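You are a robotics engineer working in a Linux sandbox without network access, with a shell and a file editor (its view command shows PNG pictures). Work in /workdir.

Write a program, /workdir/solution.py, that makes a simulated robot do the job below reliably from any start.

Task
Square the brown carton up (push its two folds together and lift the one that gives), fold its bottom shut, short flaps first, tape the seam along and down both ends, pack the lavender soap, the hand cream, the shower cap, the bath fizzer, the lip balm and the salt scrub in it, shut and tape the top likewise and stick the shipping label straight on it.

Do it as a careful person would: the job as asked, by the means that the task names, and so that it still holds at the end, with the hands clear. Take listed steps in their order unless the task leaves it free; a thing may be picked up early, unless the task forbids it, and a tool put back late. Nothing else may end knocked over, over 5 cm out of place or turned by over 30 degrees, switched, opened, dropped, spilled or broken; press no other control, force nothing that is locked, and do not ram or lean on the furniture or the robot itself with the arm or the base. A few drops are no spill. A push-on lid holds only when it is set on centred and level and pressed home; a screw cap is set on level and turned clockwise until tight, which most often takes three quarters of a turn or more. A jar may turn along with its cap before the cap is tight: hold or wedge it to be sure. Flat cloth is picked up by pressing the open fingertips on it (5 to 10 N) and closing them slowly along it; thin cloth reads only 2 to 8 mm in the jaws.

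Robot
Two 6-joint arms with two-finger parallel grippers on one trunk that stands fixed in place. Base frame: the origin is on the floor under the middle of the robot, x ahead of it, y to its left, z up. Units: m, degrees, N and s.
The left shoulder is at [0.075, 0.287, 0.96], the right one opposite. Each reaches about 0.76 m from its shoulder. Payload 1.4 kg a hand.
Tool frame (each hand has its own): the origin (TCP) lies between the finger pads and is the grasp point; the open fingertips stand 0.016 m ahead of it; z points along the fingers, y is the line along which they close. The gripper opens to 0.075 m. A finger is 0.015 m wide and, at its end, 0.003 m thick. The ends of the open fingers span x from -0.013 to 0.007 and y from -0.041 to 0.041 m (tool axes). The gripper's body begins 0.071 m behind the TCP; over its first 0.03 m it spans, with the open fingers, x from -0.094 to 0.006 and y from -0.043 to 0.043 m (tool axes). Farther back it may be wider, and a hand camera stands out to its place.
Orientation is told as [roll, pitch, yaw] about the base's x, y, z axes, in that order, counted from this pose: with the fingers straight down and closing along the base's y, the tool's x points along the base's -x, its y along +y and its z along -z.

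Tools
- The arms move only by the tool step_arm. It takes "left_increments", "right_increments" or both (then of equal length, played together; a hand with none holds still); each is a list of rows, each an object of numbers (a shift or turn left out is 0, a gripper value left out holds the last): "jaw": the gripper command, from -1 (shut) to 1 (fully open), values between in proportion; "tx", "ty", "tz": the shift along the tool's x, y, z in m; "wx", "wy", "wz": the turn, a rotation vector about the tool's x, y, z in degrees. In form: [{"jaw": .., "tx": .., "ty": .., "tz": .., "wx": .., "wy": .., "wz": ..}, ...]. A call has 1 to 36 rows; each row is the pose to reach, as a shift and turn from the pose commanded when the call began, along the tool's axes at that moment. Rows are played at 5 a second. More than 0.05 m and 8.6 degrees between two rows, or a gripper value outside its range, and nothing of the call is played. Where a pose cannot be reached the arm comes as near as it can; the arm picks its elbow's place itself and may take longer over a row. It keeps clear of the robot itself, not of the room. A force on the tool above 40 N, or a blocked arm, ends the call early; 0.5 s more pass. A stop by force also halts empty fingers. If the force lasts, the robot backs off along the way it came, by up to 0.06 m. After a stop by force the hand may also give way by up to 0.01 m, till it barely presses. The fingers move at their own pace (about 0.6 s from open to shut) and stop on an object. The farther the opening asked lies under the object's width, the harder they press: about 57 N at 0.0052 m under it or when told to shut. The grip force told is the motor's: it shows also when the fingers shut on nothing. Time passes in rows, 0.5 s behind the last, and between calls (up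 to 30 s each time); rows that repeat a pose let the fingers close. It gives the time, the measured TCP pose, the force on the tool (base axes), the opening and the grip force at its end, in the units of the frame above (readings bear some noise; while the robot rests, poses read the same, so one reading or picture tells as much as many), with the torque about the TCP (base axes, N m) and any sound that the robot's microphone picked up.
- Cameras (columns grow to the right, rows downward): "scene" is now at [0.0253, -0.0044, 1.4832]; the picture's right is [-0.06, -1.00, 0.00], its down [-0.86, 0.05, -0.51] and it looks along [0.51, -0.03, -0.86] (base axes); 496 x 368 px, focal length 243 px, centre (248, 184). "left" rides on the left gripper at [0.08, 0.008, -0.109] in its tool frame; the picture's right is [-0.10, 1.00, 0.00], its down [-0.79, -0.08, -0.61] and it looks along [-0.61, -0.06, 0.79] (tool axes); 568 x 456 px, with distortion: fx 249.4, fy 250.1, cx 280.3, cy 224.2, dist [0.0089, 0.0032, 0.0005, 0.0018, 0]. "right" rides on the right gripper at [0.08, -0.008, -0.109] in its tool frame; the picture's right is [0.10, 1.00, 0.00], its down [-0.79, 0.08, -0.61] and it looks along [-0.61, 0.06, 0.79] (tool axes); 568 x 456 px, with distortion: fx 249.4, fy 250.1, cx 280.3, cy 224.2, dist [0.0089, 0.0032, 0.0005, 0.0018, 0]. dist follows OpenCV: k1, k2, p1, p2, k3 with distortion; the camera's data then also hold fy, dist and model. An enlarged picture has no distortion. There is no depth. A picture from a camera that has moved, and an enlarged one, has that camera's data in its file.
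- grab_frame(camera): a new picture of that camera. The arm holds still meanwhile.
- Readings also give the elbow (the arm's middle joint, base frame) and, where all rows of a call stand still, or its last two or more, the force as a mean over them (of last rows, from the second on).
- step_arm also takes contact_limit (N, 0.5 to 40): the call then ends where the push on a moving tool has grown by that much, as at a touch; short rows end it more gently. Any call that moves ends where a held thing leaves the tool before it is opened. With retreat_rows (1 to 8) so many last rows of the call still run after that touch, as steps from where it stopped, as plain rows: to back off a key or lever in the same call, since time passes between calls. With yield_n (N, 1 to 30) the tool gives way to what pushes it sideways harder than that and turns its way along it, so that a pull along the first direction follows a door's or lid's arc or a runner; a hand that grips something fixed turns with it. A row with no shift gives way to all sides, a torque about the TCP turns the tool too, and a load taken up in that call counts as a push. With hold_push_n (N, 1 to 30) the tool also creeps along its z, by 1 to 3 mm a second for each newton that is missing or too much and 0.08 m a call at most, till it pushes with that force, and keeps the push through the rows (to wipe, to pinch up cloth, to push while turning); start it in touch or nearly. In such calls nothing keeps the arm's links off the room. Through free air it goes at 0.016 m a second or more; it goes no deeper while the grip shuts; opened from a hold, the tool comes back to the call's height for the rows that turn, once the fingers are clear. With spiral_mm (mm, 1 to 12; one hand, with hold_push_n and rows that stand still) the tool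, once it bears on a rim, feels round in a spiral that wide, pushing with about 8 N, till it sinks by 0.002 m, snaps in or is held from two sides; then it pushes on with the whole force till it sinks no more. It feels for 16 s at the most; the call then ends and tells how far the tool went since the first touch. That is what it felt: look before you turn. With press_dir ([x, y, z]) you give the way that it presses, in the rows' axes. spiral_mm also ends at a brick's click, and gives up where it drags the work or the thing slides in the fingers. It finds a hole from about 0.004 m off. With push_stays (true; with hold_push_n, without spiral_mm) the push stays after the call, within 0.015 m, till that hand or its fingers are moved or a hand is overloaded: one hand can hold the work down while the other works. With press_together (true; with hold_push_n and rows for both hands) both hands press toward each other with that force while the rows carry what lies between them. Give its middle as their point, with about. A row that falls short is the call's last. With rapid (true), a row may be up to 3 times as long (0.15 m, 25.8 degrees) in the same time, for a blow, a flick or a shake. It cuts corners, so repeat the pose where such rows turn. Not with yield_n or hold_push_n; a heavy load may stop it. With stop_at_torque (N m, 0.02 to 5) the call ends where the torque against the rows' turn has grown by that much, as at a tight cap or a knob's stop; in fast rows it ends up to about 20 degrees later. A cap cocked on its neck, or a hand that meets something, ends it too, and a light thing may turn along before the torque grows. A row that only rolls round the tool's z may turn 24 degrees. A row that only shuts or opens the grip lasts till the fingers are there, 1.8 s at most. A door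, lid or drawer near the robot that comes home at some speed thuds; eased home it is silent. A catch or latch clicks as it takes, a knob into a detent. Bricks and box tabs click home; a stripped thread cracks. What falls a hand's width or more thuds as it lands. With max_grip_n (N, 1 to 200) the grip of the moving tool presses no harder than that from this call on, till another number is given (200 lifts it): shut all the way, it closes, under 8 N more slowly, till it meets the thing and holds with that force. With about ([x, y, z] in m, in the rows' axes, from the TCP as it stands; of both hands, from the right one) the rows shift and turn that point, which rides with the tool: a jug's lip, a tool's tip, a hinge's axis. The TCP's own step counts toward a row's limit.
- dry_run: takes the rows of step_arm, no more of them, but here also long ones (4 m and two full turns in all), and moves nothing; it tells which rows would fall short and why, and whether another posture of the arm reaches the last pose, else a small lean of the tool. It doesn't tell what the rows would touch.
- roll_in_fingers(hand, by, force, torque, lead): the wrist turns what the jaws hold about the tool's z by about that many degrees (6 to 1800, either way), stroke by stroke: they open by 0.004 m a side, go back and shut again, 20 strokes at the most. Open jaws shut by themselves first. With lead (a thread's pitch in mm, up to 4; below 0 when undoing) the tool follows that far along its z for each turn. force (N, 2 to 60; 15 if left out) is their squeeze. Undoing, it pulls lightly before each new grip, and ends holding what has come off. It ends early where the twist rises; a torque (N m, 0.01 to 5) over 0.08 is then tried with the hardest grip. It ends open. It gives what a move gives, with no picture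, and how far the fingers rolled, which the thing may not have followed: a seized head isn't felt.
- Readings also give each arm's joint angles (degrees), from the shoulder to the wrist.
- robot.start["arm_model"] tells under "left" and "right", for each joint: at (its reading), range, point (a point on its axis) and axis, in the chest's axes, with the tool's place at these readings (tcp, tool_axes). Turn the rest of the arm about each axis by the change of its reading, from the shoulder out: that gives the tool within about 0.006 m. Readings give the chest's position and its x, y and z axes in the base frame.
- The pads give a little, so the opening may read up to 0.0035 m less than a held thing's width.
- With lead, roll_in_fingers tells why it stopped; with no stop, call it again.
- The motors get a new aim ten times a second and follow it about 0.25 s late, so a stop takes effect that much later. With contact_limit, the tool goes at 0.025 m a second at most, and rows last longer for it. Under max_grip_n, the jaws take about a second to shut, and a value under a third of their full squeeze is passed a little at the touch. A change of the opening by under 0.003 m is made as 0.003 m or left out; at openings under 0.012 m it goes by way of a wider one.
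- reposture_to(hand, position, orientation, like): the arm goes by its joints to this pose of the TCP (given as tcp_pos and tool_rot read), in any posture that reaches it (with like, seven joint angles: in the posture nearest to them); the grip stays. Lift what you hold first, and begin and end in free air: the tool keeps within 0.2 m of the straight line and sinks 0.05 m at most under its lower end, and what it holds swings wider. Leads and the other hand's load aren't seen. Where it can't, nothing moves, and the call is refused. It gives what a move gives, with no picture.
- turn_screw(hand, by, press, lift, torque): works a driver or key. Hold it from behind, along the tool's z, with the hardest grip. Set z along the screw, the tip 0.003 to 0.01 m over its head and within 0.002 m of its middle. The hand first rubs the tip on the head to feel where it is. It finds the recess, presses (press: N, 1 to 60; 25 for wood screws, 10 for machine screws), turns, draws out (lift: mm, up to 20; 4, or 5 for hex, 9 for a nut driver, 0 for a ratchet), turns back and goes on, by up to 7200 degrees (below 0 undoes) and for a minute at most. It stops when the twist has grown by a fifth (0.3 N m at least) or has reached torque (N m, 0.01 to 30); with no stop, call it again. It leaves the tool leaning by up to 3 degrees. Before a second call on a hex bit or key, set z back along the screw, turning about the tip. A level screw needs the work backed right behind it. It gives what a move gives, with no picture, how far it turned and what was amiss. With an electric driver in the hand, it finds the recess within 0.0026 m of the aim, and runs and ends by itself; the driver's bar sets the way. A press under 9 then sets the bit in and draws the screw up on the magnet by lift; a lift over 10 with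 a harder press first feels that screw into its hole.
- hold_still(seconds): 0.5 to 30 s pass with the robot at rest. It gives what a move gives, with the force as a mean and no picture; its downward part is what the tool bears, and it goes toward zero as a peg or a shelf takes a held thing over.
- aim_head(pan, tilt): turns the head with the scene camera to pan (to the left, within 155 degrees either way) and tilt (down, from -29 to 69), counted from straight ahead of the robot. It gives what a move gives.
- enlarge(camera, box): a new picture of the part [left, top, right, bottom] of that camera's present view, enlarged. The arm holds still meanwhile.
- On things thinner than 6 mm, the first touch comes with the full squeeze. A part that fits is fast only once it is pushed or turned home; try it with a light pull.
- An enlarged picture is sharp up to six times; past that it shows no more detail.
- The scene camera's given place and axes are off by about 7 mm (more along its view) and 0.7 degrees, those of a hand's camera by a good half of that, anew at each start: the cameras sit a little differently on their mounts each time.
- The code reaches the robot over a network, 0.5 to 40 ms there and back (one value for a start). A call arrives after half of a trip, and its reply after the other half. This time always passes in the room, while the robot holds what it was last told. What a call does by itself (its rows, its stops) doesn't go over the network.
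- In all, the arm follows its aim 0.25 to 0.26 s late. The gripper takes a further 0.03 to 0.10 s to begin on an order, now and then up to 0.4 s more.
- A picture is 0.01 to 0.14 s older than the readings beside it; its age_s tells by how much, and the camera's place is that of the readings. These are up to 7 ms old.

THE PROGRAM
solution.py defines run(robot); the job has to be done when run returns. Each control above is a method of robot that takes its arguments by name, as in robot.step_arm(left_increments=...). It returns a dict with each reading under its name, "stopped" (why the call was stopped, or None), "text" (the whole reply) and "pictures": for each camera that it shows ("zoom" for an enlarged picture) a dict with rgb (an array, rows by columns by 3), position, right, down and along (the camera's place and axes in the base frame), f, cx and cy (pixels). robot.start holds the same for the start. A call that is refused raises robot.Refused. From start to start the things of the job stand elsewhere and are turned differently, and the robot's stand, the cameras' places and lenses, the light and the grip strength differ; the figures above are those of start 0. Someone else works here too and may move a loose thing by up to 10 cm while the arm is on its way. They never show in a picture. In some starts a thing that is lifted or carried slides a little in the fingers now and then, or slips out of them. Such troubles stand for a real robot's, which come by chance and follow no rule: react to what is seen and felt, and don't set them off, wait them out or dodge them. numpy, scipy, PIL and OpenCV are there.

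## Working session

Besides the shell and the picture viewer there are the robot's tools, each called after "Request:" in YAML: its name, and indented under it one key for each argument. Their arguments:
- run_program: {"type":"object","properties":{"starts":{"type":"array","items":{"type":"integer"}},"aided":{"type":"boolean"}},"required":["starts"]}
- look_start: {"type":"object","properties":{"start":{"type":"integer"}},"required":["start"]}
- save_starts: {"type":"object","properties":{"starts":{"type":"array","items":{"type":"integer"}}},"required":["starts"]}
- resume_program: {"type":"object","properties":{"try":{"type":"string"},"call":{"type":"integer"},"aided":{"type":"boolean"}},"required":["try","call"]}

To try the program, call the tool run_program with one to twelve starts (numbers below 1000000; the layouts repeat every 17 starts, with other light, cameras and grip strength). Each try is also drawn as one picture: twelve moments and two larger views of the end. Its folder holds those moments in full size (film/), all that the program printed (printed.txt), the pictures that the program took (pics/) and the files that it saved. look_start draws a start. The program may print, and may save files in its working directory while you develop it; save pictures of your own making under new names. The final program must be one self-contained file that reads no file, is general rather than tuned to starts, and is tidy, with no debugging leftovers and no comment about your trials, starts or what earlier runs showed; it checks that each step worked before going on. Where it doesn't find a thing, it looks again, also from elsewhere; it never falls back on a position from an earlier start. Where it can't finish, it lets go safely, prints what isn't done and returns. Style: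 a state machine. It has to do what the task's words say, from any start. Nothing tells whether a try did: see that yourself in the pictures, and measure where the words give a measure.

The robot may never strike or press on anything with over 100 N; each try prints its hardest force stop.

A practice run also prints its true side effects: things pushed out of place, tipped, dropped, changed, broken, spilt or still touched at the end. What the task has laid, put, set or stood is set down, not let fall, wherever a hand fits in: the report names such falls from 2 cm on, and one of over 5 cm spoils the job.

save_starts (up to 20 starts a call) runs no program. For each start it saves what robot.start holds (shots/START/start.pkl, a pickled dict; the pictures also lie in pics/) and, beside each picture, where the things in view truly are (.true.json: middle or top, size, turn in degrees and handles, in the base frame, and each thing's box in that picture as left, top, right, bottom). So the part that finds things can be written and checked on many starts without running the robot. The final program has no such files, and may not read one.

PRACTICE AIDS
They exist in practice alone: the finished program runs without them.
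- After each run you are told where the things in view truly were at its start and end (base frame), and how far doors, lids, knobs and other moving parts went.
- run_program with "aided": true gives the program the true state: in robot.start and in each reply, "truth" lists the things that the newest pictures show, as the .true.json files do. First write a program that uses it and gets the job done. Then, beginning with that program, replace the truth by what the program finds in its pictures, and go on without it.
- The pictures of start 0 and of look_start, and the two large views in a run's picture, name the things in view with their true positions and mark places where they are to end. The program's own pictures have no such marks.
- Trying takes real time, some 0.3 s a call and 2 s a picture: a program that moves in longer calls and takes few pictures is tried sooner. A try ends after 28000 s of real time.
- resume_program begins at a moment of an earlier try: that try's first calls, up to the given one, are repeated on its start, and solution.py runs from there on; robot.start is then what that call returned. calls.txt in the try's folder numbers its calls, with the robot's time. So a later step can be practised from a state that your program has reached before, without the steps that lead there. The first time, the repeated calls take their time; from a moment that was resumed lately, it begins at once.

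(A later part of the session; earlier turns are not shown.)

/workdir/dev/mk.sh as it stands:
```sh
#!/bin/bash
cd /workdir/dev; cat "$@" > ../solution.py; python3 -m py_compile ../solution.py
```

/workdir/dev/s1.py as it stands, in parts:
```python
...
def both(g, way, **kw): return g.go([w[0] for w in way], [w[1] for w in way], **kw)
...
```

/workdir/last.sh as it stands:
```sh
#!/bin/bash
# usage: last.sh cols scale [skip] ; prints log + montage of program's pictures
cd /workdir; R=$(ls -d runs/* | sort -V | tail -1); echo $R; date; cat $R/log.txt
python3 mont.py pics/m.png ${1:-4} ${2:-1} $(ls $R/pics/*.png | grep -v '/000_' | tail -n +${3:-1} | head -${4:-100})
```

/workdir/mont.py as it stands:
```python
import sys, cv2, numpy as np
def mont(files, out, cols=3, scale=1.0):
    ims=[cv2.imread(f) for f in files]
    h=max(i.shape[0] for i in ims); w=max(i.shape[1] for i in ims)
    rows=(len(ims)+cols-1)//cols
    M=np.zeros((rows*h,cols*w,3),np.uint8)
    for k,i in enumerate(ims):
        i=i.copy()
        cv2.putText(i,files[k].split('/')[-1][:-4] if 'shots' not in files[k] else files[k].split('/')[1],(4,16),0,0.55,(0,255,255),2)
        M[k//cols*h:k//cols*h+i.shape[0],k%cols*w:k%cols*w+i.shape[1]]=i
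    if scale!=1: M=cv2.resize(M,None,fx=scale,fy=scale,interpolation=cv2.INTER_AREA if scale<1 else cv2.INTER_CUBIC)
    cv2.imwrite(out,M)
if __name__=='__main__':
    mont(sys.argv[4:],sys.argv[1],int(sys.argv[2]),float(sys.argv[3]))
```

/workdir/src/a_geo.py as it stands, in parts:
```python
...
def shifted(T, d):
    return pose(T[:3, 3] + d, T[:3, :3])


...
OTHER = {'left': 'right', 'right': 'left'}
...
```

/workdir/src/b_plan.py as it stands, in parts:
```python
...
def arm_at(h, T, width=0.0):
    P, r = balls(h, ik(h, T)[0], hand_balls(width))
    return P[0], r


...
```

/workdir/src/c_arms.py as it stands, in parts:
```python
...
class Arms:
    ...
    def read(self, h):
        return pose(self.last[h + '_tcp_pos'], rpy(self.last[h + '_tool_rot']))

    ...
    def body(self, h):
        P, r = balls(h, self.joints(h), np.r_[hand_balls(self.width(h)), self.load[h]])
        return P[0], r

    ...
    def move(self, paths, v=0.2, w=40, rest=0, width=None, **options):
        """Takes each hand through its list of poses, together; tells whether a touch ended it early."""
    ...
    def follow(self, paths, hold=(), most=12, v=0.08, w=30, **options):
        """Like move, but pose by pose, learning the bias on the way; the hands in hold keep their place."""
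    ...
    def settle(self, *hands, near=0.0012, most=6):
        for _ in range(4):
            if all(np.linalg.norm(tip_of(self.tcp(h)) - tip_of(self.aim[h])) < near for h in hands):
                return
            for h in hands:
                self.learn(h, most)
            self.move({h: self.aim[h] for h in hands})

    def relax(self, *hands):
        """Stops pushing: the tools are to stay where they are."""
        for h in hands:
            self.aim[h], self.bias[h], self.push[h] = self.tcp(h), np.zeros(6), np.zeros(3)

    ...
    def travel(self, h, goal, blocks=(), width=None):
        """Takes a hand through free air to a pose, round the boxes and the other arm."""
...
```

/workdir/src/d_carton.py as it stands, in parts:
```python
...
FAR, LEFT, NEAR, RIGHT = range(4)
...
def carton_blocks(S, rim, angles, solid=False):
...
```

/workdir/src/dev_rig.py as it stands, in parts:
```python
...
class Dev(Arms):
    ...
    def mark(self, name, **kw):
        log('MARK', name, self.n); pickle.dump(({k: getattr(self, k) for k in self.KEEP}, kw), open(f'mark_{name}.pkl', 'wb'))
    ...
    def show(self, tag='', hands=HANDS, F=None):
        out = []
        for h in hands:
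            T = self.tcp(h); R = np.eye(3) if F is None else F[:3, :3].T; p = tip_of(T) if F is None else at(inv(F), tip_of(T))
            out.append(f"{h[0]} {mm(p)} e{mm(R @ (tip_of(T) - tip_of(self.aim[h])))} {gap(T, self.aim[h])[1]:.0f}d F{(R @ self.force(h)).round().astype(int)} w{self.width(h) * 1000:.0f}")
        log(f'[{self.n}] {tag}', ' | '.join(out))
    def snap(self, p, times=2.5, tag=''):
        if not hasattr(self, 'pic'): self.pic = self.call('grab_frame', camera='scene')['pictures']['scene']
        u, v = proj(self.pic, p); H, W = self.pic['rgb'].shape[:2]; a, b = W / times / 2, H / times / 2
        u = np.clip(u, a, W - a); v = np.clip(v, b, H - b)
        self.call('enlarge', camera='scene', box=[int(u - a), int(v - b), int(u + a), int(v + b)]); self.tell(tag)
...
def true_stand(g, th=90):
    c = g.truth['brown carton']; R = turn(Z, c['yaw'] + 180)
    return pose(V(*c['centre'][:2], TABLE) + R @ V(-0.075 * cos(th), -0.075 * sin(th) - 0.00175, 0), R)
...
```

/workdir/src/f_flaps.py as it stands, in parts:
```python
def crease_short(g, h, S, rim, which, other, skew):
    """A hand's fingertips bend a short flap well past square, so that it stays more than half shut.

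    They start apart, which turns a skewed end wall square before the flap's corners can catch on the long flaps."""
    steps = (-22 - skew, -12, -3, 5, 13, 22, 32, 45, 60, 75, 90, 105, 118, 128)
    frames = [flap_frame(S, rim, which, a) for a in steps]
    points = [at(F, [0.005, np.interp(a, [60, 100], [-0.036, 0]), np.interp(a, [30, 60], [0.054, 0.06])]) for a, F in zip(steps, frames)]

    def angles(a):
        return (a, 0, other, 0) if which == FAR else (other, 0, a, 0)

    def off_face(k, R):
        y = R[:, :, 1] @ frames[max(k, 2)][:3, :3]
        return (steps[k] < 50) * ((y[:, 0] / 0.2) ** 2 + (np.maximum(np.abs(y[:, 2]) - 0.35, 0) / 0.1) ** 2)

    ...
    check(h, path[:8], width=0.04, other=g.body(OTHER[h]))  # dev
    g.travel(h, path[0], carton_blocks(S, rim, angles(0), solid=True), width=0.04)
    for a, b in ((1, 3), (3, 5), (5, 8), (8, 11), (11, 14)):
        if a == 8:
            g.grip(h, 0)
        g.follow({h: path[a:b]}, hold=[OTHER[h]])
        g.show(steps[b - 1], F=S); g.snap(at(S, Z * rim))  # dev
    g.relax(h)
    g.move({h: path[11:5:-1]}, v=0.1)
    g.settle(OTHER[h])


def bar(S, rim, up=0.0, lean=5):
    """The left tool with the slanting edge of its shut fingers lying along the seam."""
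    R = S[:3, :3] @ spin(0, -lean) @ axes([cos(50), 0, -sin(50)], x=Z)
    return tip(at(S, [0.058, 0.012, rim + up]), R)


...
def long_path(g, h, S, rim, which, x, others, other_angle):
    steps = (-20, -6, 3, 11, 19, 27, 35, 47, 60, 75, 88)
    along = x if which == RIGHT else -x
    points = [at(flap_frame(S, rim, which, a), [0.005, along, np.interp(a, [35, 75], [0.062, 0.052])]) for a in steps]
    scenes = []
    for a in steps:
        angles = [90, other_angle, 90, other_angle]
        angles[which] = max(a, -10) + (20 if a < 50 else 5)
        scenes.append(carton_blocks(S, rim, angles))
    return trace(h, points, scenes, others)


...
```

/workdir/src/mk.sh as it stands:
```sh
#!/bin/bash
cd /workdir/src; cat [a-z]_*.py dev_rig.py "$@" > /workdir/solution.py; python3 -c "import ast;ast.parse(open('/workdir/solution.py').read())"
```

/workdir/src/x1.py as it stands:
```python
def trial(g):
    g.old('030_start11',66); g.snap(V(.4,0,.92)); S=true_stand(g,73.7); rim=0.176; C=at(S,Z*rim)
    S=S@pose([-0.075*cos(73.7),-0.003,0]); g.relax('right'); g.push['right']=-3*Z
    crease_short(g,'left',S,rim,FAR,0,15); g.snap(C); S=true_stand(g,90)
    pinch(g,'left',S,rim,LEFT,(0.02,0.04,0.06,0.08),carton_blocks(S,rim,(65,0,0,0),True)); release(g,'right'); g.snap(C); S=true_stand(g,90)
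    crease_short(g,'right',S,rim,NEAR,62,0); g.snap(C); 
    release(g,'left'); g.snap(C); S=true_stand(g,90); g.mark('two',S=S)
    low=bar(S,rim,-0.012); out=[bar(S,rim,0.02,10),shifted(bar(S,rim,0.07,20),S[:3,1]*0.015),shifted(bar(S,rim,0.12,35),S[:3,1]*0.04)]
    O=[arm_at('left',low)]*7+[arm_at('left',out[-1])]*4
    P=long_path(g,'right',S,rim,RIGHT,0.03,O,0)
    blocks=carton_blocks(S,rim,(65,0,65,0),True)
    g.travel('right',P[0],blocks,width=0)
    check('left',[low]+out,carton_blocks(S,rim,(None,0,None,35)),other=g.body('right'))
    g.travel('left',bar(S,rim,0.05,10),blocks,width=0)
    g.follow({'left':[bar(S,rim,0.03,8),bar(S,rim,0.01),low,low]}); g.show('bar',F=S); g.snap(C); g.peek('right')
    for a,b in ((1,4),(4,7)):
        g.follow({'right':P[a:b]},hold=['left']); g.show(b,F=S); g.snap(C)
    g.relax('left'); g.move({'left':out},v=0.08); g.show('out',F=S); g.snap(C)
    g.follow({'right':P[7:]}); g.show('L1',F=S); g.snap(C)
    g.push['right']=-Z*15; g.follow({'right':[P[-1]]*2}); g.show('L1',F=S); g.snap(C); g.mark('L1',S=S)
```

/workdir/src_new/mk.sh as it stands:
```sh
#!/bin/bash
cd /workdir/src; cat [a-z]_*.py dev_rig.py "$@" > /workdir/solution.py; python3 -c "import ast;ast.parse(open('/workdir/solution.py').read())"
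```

Request:
resume_program:
  try: "030_start11"
  call: 66
  aided: true

```text
start 11: the program ran to its end; ended at 168 s after 90 calls; force stops 0; side effects: none; picture: runs/042_start11/film.png
truly, at the start (base frame, m): lavender soap middle [0.336, -0.424, 0.758], turned -1.0 degrees; brown carton inside top [0.382, 0.14, 0.818], turned -79.0 degrees; hand cream middle [0.356, -0.34, 0.759], turned -7.0 degrees; shower cap middle [0.342, -0.254, 0.757], turned -1.0 degrees; bath fizzer middle [0.457, -0.262, 0.762], turned -7.0 degrees; lip balm middle [0.459, -0.347, 0.754], turned -4.0 degrees; salt scrub middle [0.441, -0.428, 0.762], turned -4.0 degrees; shipping label middle [0.589, 0.221, 0.815], turned -99.0 degrees; brown carton front bottom flap middle [0.339, 0.132, 0.742], turned to 0.0 degrees (shut 90.0, open 0.0); brown carton back bottom flap middle [0.367, -0.015, 0.751], turned to 0.0 degrees (shut 90.0, open 0.0); brown carton left bottom flap middle [0.336, 0.167, 0.748], turned to 0.0 degrees (shut 90.0, open 0.0); brown carton right bottom flap middle [0.377, -0.049, 0.744], turned to -0.0 degrees (shut 90.0, open 0.0); gift tray middle [0.391, -0.342, 0.745], turned -4.0 degrees; brown carton back wall middle [0.454, 0.001, 0.751], turned to 178.0 degrees (shut 90.0, open 0.0); brown carton left wall middle [0.419, 0.183, 0.748], turned to 2.0 degrees (shut 90.0, open 0.0); brown carton right wall middle [0.461, -0.034, 0.744], turned to 2.0 degrees (shut 90.0, open 0.0)
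truly, at the end (base frame, m): brown carton middle [0.271, 0.108, 0.866], turned -141.0 degrees; lavender soap middle [0.336, -0.424, 0.758], turned -1.0 degrees; brown carton inside top [0.319, 0.048, 0.911], turned -141.0 degrees; hand cream middle [0.356, -0.34, 0.759], turned -7.0 degrees; shower cap middle [0.342, -0.254, 0.757], turned -1.0 degrees; bath fizzer middle [0.457, -0.262, 0.762], turned -7.0 degrees; lip balm middle [0.459, -0.347, 0.754], turned -4.0 degrees; salt scrub middle [0.441, -0.428, 0.762], turned -4.0 degrees; shipping label middle [0.589, 0.221, 0.815], turned -99.0 degrees; brown carton back wall middle [0.364, -0.015, 0.866], turned to 92.1 degrees (shut 90.0, open 0.0); brown carton back bottom flap middle [0.363, -0.014, 0.955], turned to 1.8 degrees (shut 90.0, open 0.0); brown carton back top flap middle [0.364, -0.015, 0.778], turned to -0.1 degrees (shut 90.0, open 0.0); brown carton left bottom flap middle [0.376, 0.095, 0.927], turned to 68.5 degrees (shut 90.0, open 0.0); brown carton front bottom flap middle [0.272, 0.107, 0.955], turned to 1.2 degrees (shut 90.0, open 0.0); brown carton right bottom flap middle [0.258, -0.003, 0.929], turned to 66.2 degrees (shut 90.0, open 0.0); brown carton right wall middle [0.23, -0.024, 0.866], turned to 87.9 degrees (shut 90.0, open 0.0)
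truly, parts that move: brown carton front bottom flap turns from 90 (shut) to 0 (open) degrees: 0 at the start, -0.6 to 3 on the way, 1.2 at the end; brown carton back bottom flap turns from 90 (shut) to 0 (open) degrees: 0 at the start, -5.5 to 19.1 on the way, 1.8 at the end; brown carton left bottom flap turns from 90 (shut) to 0 (open) degrees: 0 at the start, 0 to 128.1 on the way, 68.5 at the end; brown carton right bottom flap turns from 90 (shut) to 0 (open) degrees: -0 at the start, -0 to 119.9 on the way, 66.2 at the end; brown carton back wall turns from 90 (shut) to 0 (open) degrees: 178 at the start, 87.6 to 178 on the way, 92.1 at the end; brown carton left wall turns from 90 (shut) to 0 (open) degrees: 2 at the start, 2 to 92.4 on the way, 87.9 at the end; brown carton right wall turns from 90 (shut) to 0 (open) degrees: 2 at the start, 2 to 92.4 on the way, 87.9 at the end; brown carton back top flap turns from 90 (shut) to 0 (open) degrees: -0 at the start, -0.6 to 2.2 on the way, -0.1 at the end
```

```bash
cd /workdir; ./last.sh 4 0.8 15 2>/dev/null | tail -n +13
```

```text
       [330  84 866]y-144t90 bB=-1 bT=-0 bw=90 fB=0 lB=83 lT=1 lw=90 rB=-0 rw=90
[87] 128 l [ 57   3 138] e[-3  3  2] 1d F[ 3 -1 -2] w0 | r [-34 -63 232] e[0 2 0] 1d F[ 2 -2 -3] w3
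       [340  89 866]y-144t90 bB=-0 bT=1 bw=93 fB=0 fT=1 lB=128 lT=1 lw=87 rB=-0
       [350  88 868]y-145t90 bB=1 bT=2 bw=92 fB=0 lB=66 lT=1 lw=88 rB=-0 rw=88
   choose left 31 room 7 clear 18 apart 17
   choose right 3 room 17 clear 133 apart 41
       [351  86 868]y-145t90 bB=-6 bw=93 fB=0 fT=0 lB=66 lT=1 lw=87 rB=-0 rw=87
   trace right 3.1 40/35 42/28 44/23 45/19 46/18 46/16 47/13 48/12 48/18 61/17 51/19 54/14 41/16 44/12
   check  right room [40. 42. 43. 45. 46. 43. 46. 50.] clear [62 66 67 68 68 67 66 65] apart [60 52 45 38 30 37 28 17]
[104] -3 l [ 81  83 225] e[0 1 0] 0d F[ 0 -3  0] w3 | r [-120   35  221] e[-2 -1 -2] 1d F[3 0 0] w40
       [351  87 868]y-145t90 bB=-6 bw=90 fB=0 lB=66 lT=1 lw=90 rB=5 rT=-0 rw=90
[107] 13 l [ 82  82 224] e[ 2  0 -1] 0d F[-3 -2  0] w3 | r [-109   36  218] e[-6  0 -5] 2d F[6 1 0] w40
       [352  88 867]y-145t90 bB=-6 bw=89 fB=1 lB=66 lT=1 lw=91 rB=15 rT=-0 rw=91
[111] 45 l [ 83  82 223] e[ 3  0 -2] 1d F[-6  2 -3] w3 | r [-74  38 212] e[-1  2  0] 1d F[6 1 0] w40
       [352  88 867]y-145t90 bB=-6 bw=88 fB=1 fT=0 lB=66 lw=92 rB=46 rT=-0 rw=92
[116] 90 l [ 82  79 223] e[ 2 -3 -3] 2d F[0 0 1] w3 | r [-43  14 179] e[7 5 5] 2d F[ 3 -2 -2] w0
       [354  81 867]y-144t90 bB=-6 bw=93 fB=-0 fT=-0 lB=66 lw=87 rB=88 rT=-0 rw=87
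[120] 128 l [ 73  86 223] e[-7  4 -2] 3d F[ 2 -2  0] w3 | r [-60  -6 134] e[ 0 -6 -2] 2d F[-1 -1 -1] w0
       [338  87 869]y-148t90 bB=-6 bT=1 bw=92 fB=1 lB=66 lw=88 rB=120 rT=-0 rw=88
       [332  92 867]y-149t90 bB=-6 bw=92 fB=3 lB=66 lT=1 lw=88 rB=41 rT=-0 rw=88
   choose left 2 room 15 clear 141 apart 35
       [325  90 866]y-151t90 bB=-6 bw=92 fB=1 fT=1 lB=66 lw=88 rB=49 rT=-0 rw=88
MARK two 130
   trace right 0.0 24/44 25/36 26/38 27/39 28/40 29/37 30/32 32/37 34/22 37/18 38/13
   check  left room [21. 21. 20. 20.] clear [ 6  7 -1 29] apart [ 70  76 121 157]
[136] bar l [ 62  12 170] e[4 0 6] 2d F[-1 -3 -5] w0 | r [  31 -101  234] e[1 0 1] 0d F[0 0 0] w0
       [305  81 866]y-148t90 bB=-6 bT=1 bw=92 fB=1 fT=1 lB=109 lT=1 lw=88 rB=97
       [305  81 866]y-148t90 bB=-6 bT=1 bw=92 fB=1 fT=1 lB=109 lT=1 lw=88 rB=97
[141] 4 l [ 60  12 166] e[2 0 2] 1d F[-2  0 -6] w0 | r [ 32 -72 236] e[ 2 -4 -2] 1d F[-2  3 -1] w0
       [303  81 866]y-148t90 bB=-2 bT=1 bw=92 fB=1 fT=2 lB=118 lT=1 lw=88 rB=97
[145] 7 l [ 58  16 163] e[ 0  4 -1] 1d F[-3 -3 -6] w0 | r [ 32 -47 229] e[ 2 -3  0] 1d F[ 1  4 -3] w0
       [300  83 866]y-148t90 bB=19 bT=0 bw=93 fB=1 fT=4 lB=122 lT=1 lw=87 rB=98
[147] out l [ 58  54 296] e[0 2 0] 0d F[ 1  3 -1] w0 | r [ 29 -38 231] e[-1  6  1] 1d F[-3  1  0] w0
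       [281  99 866]y-144t90 bB=2 bT=0 bw=92 fB=1 lB=69 lT=1 lw=88 rB=70 rw=88
[152] L1 l [ 58  54 296] e[0 2 0] 0d F[ 0  2 -1] w0 | r [ 29 -23 183] e[-1  0  0] 0d F[ 1  1 -2] w0
       [271 108 866]y-141t90 bB=2 bT=-0 bw=92 fB=1 lB=68 lT=1 lw=88 rB=66 rw=88
[155] L1 l [ 58  54 296] e[0 2 0] 0d F[0 2 0] w0 | r [ 18 -39 135] e[-12 -16 -48] 7d F[-3  0  1] w0
       [271 108 866]y-141t90 bB=2 bT=-0 bw=92 fB=1 lB=68 lT=1 lw=88 rB=66 rw=88
MARK L1 156
```

```bash
cd /workdir; R=runs/042_start11; ls $R/pics | tail -12; python3 mont.py pics/m.png 3 1 $(ls $R/pics/*.png | tail -9 | head -6)
```

```text
168_right.json
168_right.png
172_zoom.json
172_zoom.png
177_zoom.json
177_zoom.png
179_zoom.json
179_zoom.png
184_zoom.json
184_zoom.png
187_zoom.json
187_zoom.png
```

View /workdir/pics/m.png

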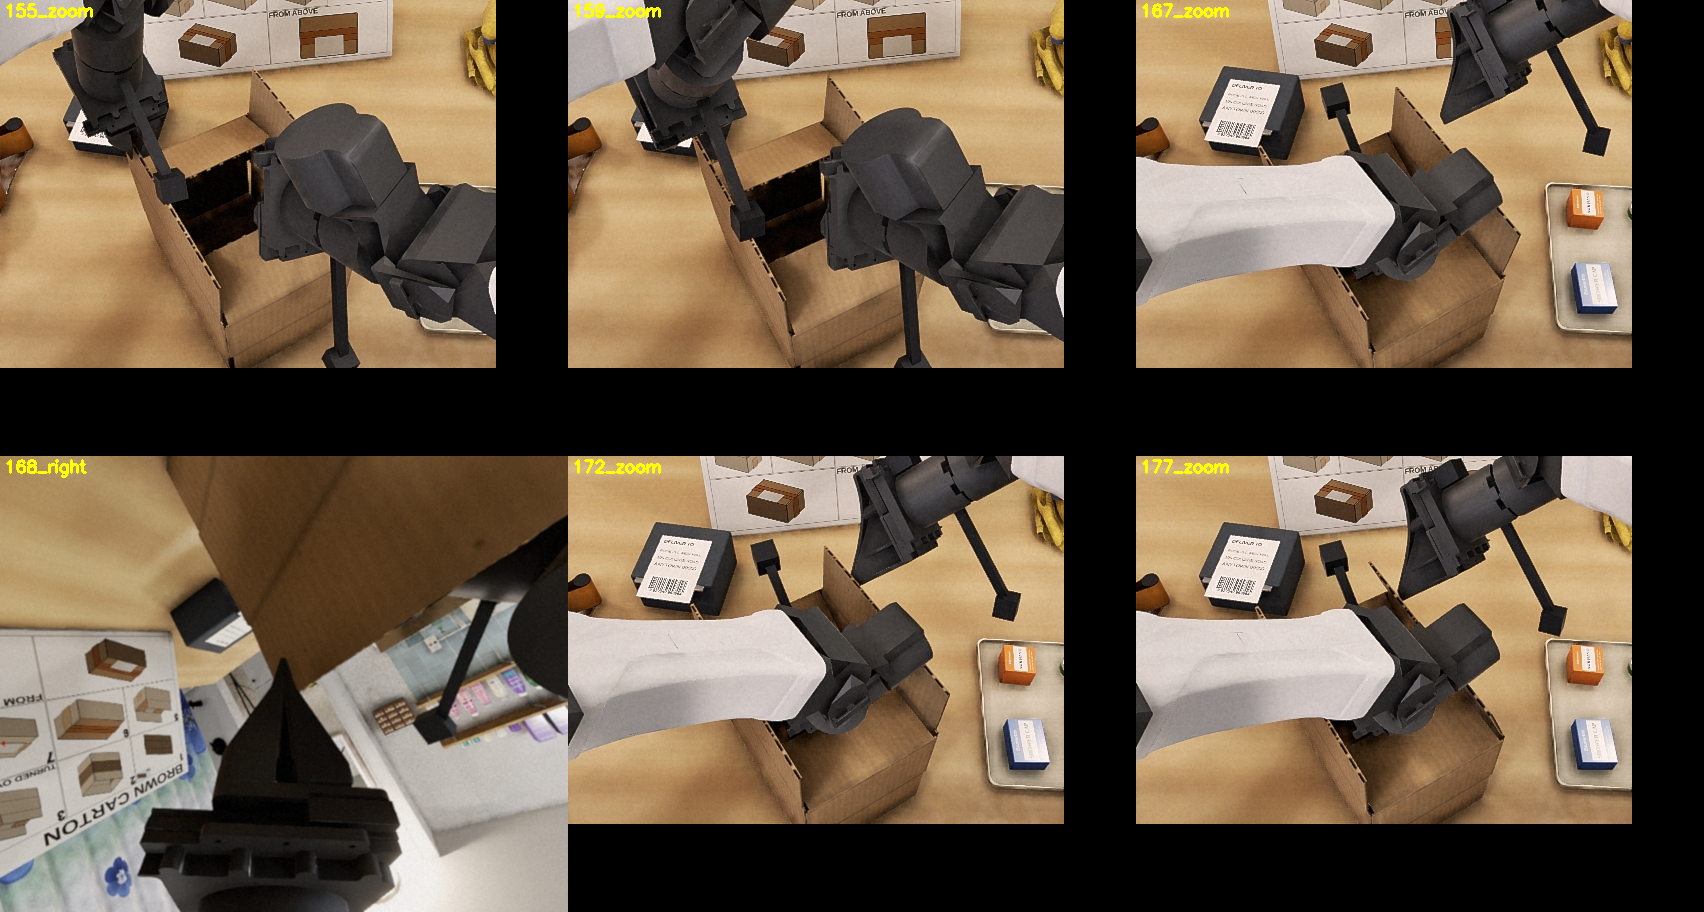

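```bash
cd /workdir/src
python3 - <<'E'
s=open('f_flaps.py').read()
s=s.replace("105, 118, 128)","105, 119, 131)").replace("np.interp(a, [30, 60], [0.054, 0.06])","0.054")
s=s.replace("    g.move({h: path[11:5:-1]}, v=0.1)\n    g.settle(OTHER[h])\n","    g.relax(OTHER[h])\n    g.move({h: [shifted(T, points[-1] * (1, 1, 0) - p * (1, 1, 0)) for T, p in zip(path[11:5:-1], points[11:5:-1])]}, v=0.1)\n")
s=s.replace("def bar(S, rim, up=0.0, lean=5):","def bar(S, rim, up=0.0, lean=8, y=0.022):").replace("[0.058, 0.012, rim + up]","[0.058, y, rim + up]")
s=s.replace("steps = (-20, -6, 3, 11, 19, 27, 35, 47, 60, 75, 88)","steps = (-20, -6, 4, 14, 24, 33, 41, 48, 58, 68, 78, 88)").replace("np.interp(a, [35, 75], [0.062, 0.052])","np.interp(a, [35, 75], [0.06, 0.052])")
open('f_flaps.py','w').write(s)
s=open('x1.py').read()
s=s[:s.index('    low=bar')]+'''    blocks=carton_blocks(S,rim,(65,0,65,0),True)
    g.travel('right',long_path(g,'right',S,rim,RIGHT,0.02,[arm_at('left',bar(S,rim))],0)[0],blocks,width=0)
    g.travel('left',bar(S,rim,0.05,10,0.015),blocks,width=0)
    g.follow({'left':[bar(S,rim,0.03,8,0.018),bar(S,rim,0.01),bar(S,rim,-0.012),bar(S,rim,-0.012)]},v=0.05); g.show('bar',F=S); g.snap(C); S=true_stand(g,90)
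    out=[bar(S,rim,0.01,10),bar(S,rim,0.04,15,0.025),bar(S,rim,0.08,25,0.04),bar(S,rim,0.12,35,0.06)]
    P=long_path(g,'right',S,rim,RIGHT,0.02,[g.body('left')]*8+[arm_at('left',T) for T in out],0)
    for a,b in ((0,4),(4,6),(6,8)):
        g.follow({'right':P[a:b]},hold=['left']); g.show(b,F=S); g.snap(C)
    for k in range(4):
        g.follow({'left':out[k],'right':P[8+k]}); g.show('out',F=S); g.snap(C)
    g.push['right']=-Z*15; g.follow({'right':[P[-1]]*2}); g.show('L1',F=S); g.snap(C); g.mark('L1',S=S)
'''
open('x1.py','w').write(s)
E
./mk.sh x1.py
```

```text
(no output)
```

Request:
resume_program:
  try: "030_start11"
  call: 66
  aided: true

```text
start 11: the program ran to its end; ended at 172 s after 85 calls; force stops 0; side effects: none; picture: runs/043_start11/film.png
truly, at the start (base frame, m): lavender soap middle [0.336, -0.424, 0.758], turned -1.0 degrees; brown carton inside top [0.382, 0.14, 0.818], turned -79.0 degrees; hand cream middle [0.356, -0.34, 0.759], turned -7.0 degrees; shower cap middle [0.342, -0.254, 0.757], turned -1.0 degrees; bath fizzer middle [0.457, -0.262, 0.762], turned -7.0 degrees; lip balm middle [0.459, -0.347, 0.754], turned -4.0 degrees; salt scrub middle [0.441, -0.428, 0.762], turned -4.0 degrees; shipping label middle [0.589, 0.221, 0.815], turned -99.0 degrees; brown carton front bottom flap middle [0.339, 0.132, 0.742], turned to 0.0 degrees (shut 90.0, open 0.0); brown carton back bottom flap middle [0.367, -0.015, 0.751], turned to 0.0 degrees (shut 90.0, open 0.0); brown carton left bottom flap middle [0.336, 0.167, 0.748], turned to 0.0 degrees (shut 90.0, open 0.0); brown carton right bottom flap middle [0.377, -0.049, 0.744], turned to -0.0 degrees (shut 90.0, open 0.0); gift tray middle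 [0.391, -0.342, 0.745], turned -4.0 degrees; brown carton back wall middle [0.454, 0.001, 0.751], turned to 178.0 degrees (shut 90.0, open 0.0); brown carton left wall middle [0.419, 0.183, 0.748], turned to 2.0 degrees (shut 90.0, open 0.0); brown carton right wall middle [0.461, -0.034, 0.744], turned to 2.0 degrees (shut 90.0, open 0.0)
truly, at the end (base frame, m): brown carton middle [0.3, 0.112, 0.866], turned -133.0 degrees; lavender soap middle [0.336, -0.424, 0.758], turned -1.0 degrees; hand cream middle [0.356, -0.34, 0.759], turned -7.0 degrees; shower cap middle [0.342, -0.254, 0.757], turned -1.0 degrees; bath fizzer middle [0.457, -0.262, 0.762], turned -7.0 degrees; lip balm middle [0.459, -0.347, 0.754], turned -4.0 degrees; shipping label middle [0.589, 0.221, 0.815], turned -99.0 degrees; brown carton back wall middle [0.408, 0.003, 0.866], turned to 92.8 degrees (shut 90.0, open 0.0); brown carton back bottom flap middle [0.409, 0.002, 0.955], turned to -1.5 degrees (shut 90.0, open 0.0); brown carton back top flap middle [0.408, 0.003, 0.778], turned to 0.5 degrees (shut 90.0, open 0.0); brown carton right bottom flap middle [0.303, -0.001, 0.93], turned to 63.7 degrees (shut 90.0, open 0.0); brown carton front bottom flap middle [0.3, 0.112, 0.955], turned to -0.3 degrees (shut 90.0, open 0.0); brown carton right wall middle [0.278, -0.025, 0.866], turned to 87.2 degrees (shut 90.0, open 0.0); brown carton right top flap middle [0.278, -0.025, 0.782], turned to -0.0 degrees (shut 90.0, open 0.0); brown carton front top flap middle [0.301, 0.111, 0.778], turned to 2.0 degrees (shut 90.0, open 0.0); label feeder middle [0.615, 0.217, 0.777], turned -99.0 degrees
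truly, parts that move: brown carton front bottom flap turns from 90 (shut) to 0 (open) degrees: 0 at the start, -0.8 to 2 on the way, -0.3 at the end; brown carton back bottom flap turns from 90 (shut) to 0 (open) degrees: 0 at the start, -10.4 to 6.2 on the way, -1.5 at the end; brown carton left bottom flap turns from 90 (shut) to 0 (open) degrees: 0 at the start, 0 to 136.2 on the way, 69.5 at the end; brown carton right bottom flap turns from 90 (shut) to 0 (open) degrees: -0 at the start, -0 to 119.4 on the way, 63.7 at the end; brown carton back wall turns from 90 (shut) to 0 (open) degrees: 178 at the start, 86 to 178 on the way, 92.8 at the end; brown carton left wall turns from 90 (shut) to 0 (open) degrees: 2 at the start, 2 to 94 on the way, 87.2 at the end; brown carton right wall turns from 90 (shut) to 0 (open) degrees: 2 at the start, 2 to 94 on the way, 87.2 at the end; brown carton back top flap turns from 90 (shut) to 0 (open) degrees: -0 at the start, -1.8 to 3.2 on the way, 0.5 at the end
```

```bash
cd /workdir; ./last.sh 4 0.8 15 2>/dev/null | tail -n +15 | grep -v '^   c[h]'
```

```text
       [329  82 866]y-144t90 bB=-1 bT=-1 bw=88 fB=0 fT=2 lB=136 lT=1 lw=92 rB=-0
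       [347  90 867]y-146t90 bB=0 bT=-0 bw=92 fB=0 lB=69 lT=1 lw=88 rB=-0 rw=88
       [348  88 867]y-146t90 bB=-6 bw=91 fB=1 fT=0 lB=69 lT=1 lw=89 rB=-0 rw=89
   trace right 33.8 27/15 29/12 31/11 21/8 22/6 23/5 25/3 26/12 29/10 25/12 24/5 32/3 29/-3 31/-7
[100] -3 l [ 20  81 227] e[0 0 0] 0d F[ 1  2 -5] w3 | r [-119   36  220] e[-1  0 -2] 0d F[ 3 -1  0] w40
       [348  87 866]y-146t90 bB=-6 bw=87 fB=0 fT=0 lB=69 lw=93 rB=3 rT=-0 rw=93
[103] 13 l [ 20  81 226] e[0 0 0] 0d F[-2 -1 -2] w3 | r [-105   38  220] e[-2  2 -3] 1d F[5 2 0] w40
       [348  88 866]y-146t90 bB=-6 bw=86 fB=0 fT=0 lB=69 lw=94 rB=16 rT=-0 rw=94
[107] 45 l [ 26  83 228] e[5 2 2] 2d F[-6  0  0] w3 | r [-69  39 223] e[ 6  3 13] 3d F[ 5 -1 -5] w40
       [350  92 866]y-145t90 bB=-6 bw=87 fB=1 fT=0 lB=69 lw=93 rB=43 rT=-0 rw=93
[112] 90 l [ 17  80 228] e[-3 -1  1] 1d F[-3 -1 -1] w3 | r [-54   6 175] e[ 2 -3  1] 1d F[ 0 -1 -4] w0
       [346  84 866]y-146t90 bB=-6 bw=88 fB=0 fT=1 lB=69 lw=92 rB=96 rT=-0 rw=92
[116] 131 l [ 15  77 227] e[-5 -4  0] 2d F[-2  2 -8] w3 | r [-61   5 147] e[ 5  5 10] 3d F[ 2 -2 -8] w0
       [347  81 866]y-146t90 bB=-10 bT=3 bw=92 fB=-1 fT=-1 lB=69 rB=119 rT=-0 rw=88
       [346  83 866]y-146t90 bB=-10 bw=93 fB=-0 fT=0 lB=69 lw=87 rB=64 rT=-0 rw=87
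       [346  83 866]y-146t90 bB=-10 bT=1 bw=93 fB=-0 lB=69 lw=87 rB=64 rT=-0 rw=87
MARK two 122
   trace right 0.6 29/42 30/35 32/37 33/37 34/31 20/39 21/37 23/34 25/21 26/18 28/14 29/10
[128] bar l [ 60  21 167] e[ 2 -1  3] 1d F[ 0 -1 -3] w0 | r [  23 -103  232] e[ 3 -2  1] 1d F[ 1 -2  0] w0
       [346  83 866]y-146t90 bB=-10 bw=93 fB=-0 fT=0 lB=104 lT=1 lw=87 rB=108 rw=87
   trace right 0.4 23/44 25/35 27/37 28/38 30/38 32/37 34/33 34/29 34/19 35/16 31/16 33/13
[133] 4 l [ 58  27 163] e[ 0  5 -1] 2d F[ 0 -3 -4] w0 | r [ 22 -68 234] e[ 2 -2 -1] 1d F[-3  5 -1] w0
       [343  87 866]y-146t89 bB=0 bT=1 bw=93 fB=-0 fT=2 lB=109 lT=1 lw=87 rB=109
[136] 6 l [ 57  26 164] e[-1  4  0] 1d F[ 0  0 -5] w0 | r [ 21 -49 229] e[ 1 -2  0] 1d F[2 4 0] w0
       [336  95 866]y-144t87 bB=6 bT=1 bw=93 fB=-0 fT=3 lB=112 lT=1 lw=87 rB=111
[139] 8 l [ 58  23 162] e[ 0  1 -2] 0d F[ 1 -4 -3] w0 | r [ 21 -37 221] e[ 1 -1  3] 0d F[3 3 0] w0
       [324 103 866]y-140t87 bB=6 bT=1 bw=93 fB=-0 fT=5 lB=112 lT=1 lw=87 rB=111
[141] out l [ 56  18 180] e[-2 -4 -6] 2d F[1 1 0] w0 | r [ 16 -28 210] e[-4  3  0] 1d F[1 1 0] w0
       [304 108 866]y-134t90 bB=0 bT=1 bw=93 fB=-0 lB=88 lT=1 lw=87 rB=93 rw=87
[143] out l [ 56  19 215] e[-2 -6 -1] 2d F[ 1  3 -1] w0 | r [ 17 -24 203] e[-3  4  2] 2d F[ 2  0 -1] w0
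       [301 111 866]y-133t90 bB=-1 bT=0 bw=93 fB=-0 lB=70 lT=1 lw=87 rB=66 rw=87
[145] out l [ 56  39 256] e[-2 -1  0] 1d F[ 1  4 -1] w0 | r [ 19 -22 194] e[-1  4  2] 1d F[5 0 0] w0
       [300 112 866]y-133t90 bB=-2 bT=0 bw=93 fB=-0 lB=70 lT=1 lw=87 rB=64 rw=87
[147] out l [ 59  61 297] e[1 1 1] 0d F[ 0  3 -1] w0 | r [ 18 -22 184] e[-2  1  2] 1d F[ 0  0 -2] w0
       [300 112 866]y-133t90 bB=-2 bT=0 bw=93 fB=-0 lB=70 lT=1 lw=87 rB=64 rw=87
[150] L1 l [ 59  61 297] e[1 1 1] 0d F[1 2 0] w0 | r [  9 -39 134] e[-11 -16 -49] 7d F[ 1  1 -2] w0
       [300 112 866]y-133t90 bB=-2 bT=0 bw=93 fB=-0 lB=70 lw=87 rB=64 rT=-0 rw=87
MARK L1 151
```

```bash
cd /workdir; ls; ls src dev runs | head -150
```

```text
__pycache__
dev
last.sh
mont.py
pics
runs
shots
solution.py
src
start0
dev:
ba0.pkl
ba1003.pkl
ba11.pkl
ba28.pkl
ba5.pkl
base.py
c1.py
c2.py
c3.py
c4.py
c5.py
e1.py
e10.py
e11.py
e12.py
e13.py
e14.py
e15.py
e16.py
e17.py
e18.py
e19.py
e2.py
e20.py
e3.py
e4.py
e5.py
e6.py
e7.py
e8.py
e9.py
fastik.py
k1.py
k2.py
k3.py
k4.py
k5.py
k6.py
k7.py
k8.py
lib.py
mk.sh
plan.py
s1.py
s2.py
s3.py
t1.py
tools.py

runs:
002_start1
003_start3
004_start3
005_start3
006_start3
007_start3
008_start3
009_start0
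009_start1
009_start10
009_start11
009_start12
009_start2
009_start4
009_start5
009_start6
009_start7
009_start8
009_start9
010_start11
011_start11
012_start11
013_start11
014_start11
015_start11
016_start11
017_start11
018_start11
019_start11
020_start11
021_start11
022_start11
023_start11
024_start11
025_start11
026_start11
027_start11
028_start11
029_start11
030_start11
031_start11
032_start11
033_start11
034_start11
035_start11
035_start28
036_start0
036_start1003
036_start5
037_start11
038_start11
039_start11
040_start11
041_start11
042_start11
043_start11

src:
a_geo.py
b_plan.py
c_arms.py
d_carton.py
dev_rig.py
f_flaps.py
lib.py
mk.sh
x1.py
x2.py
```

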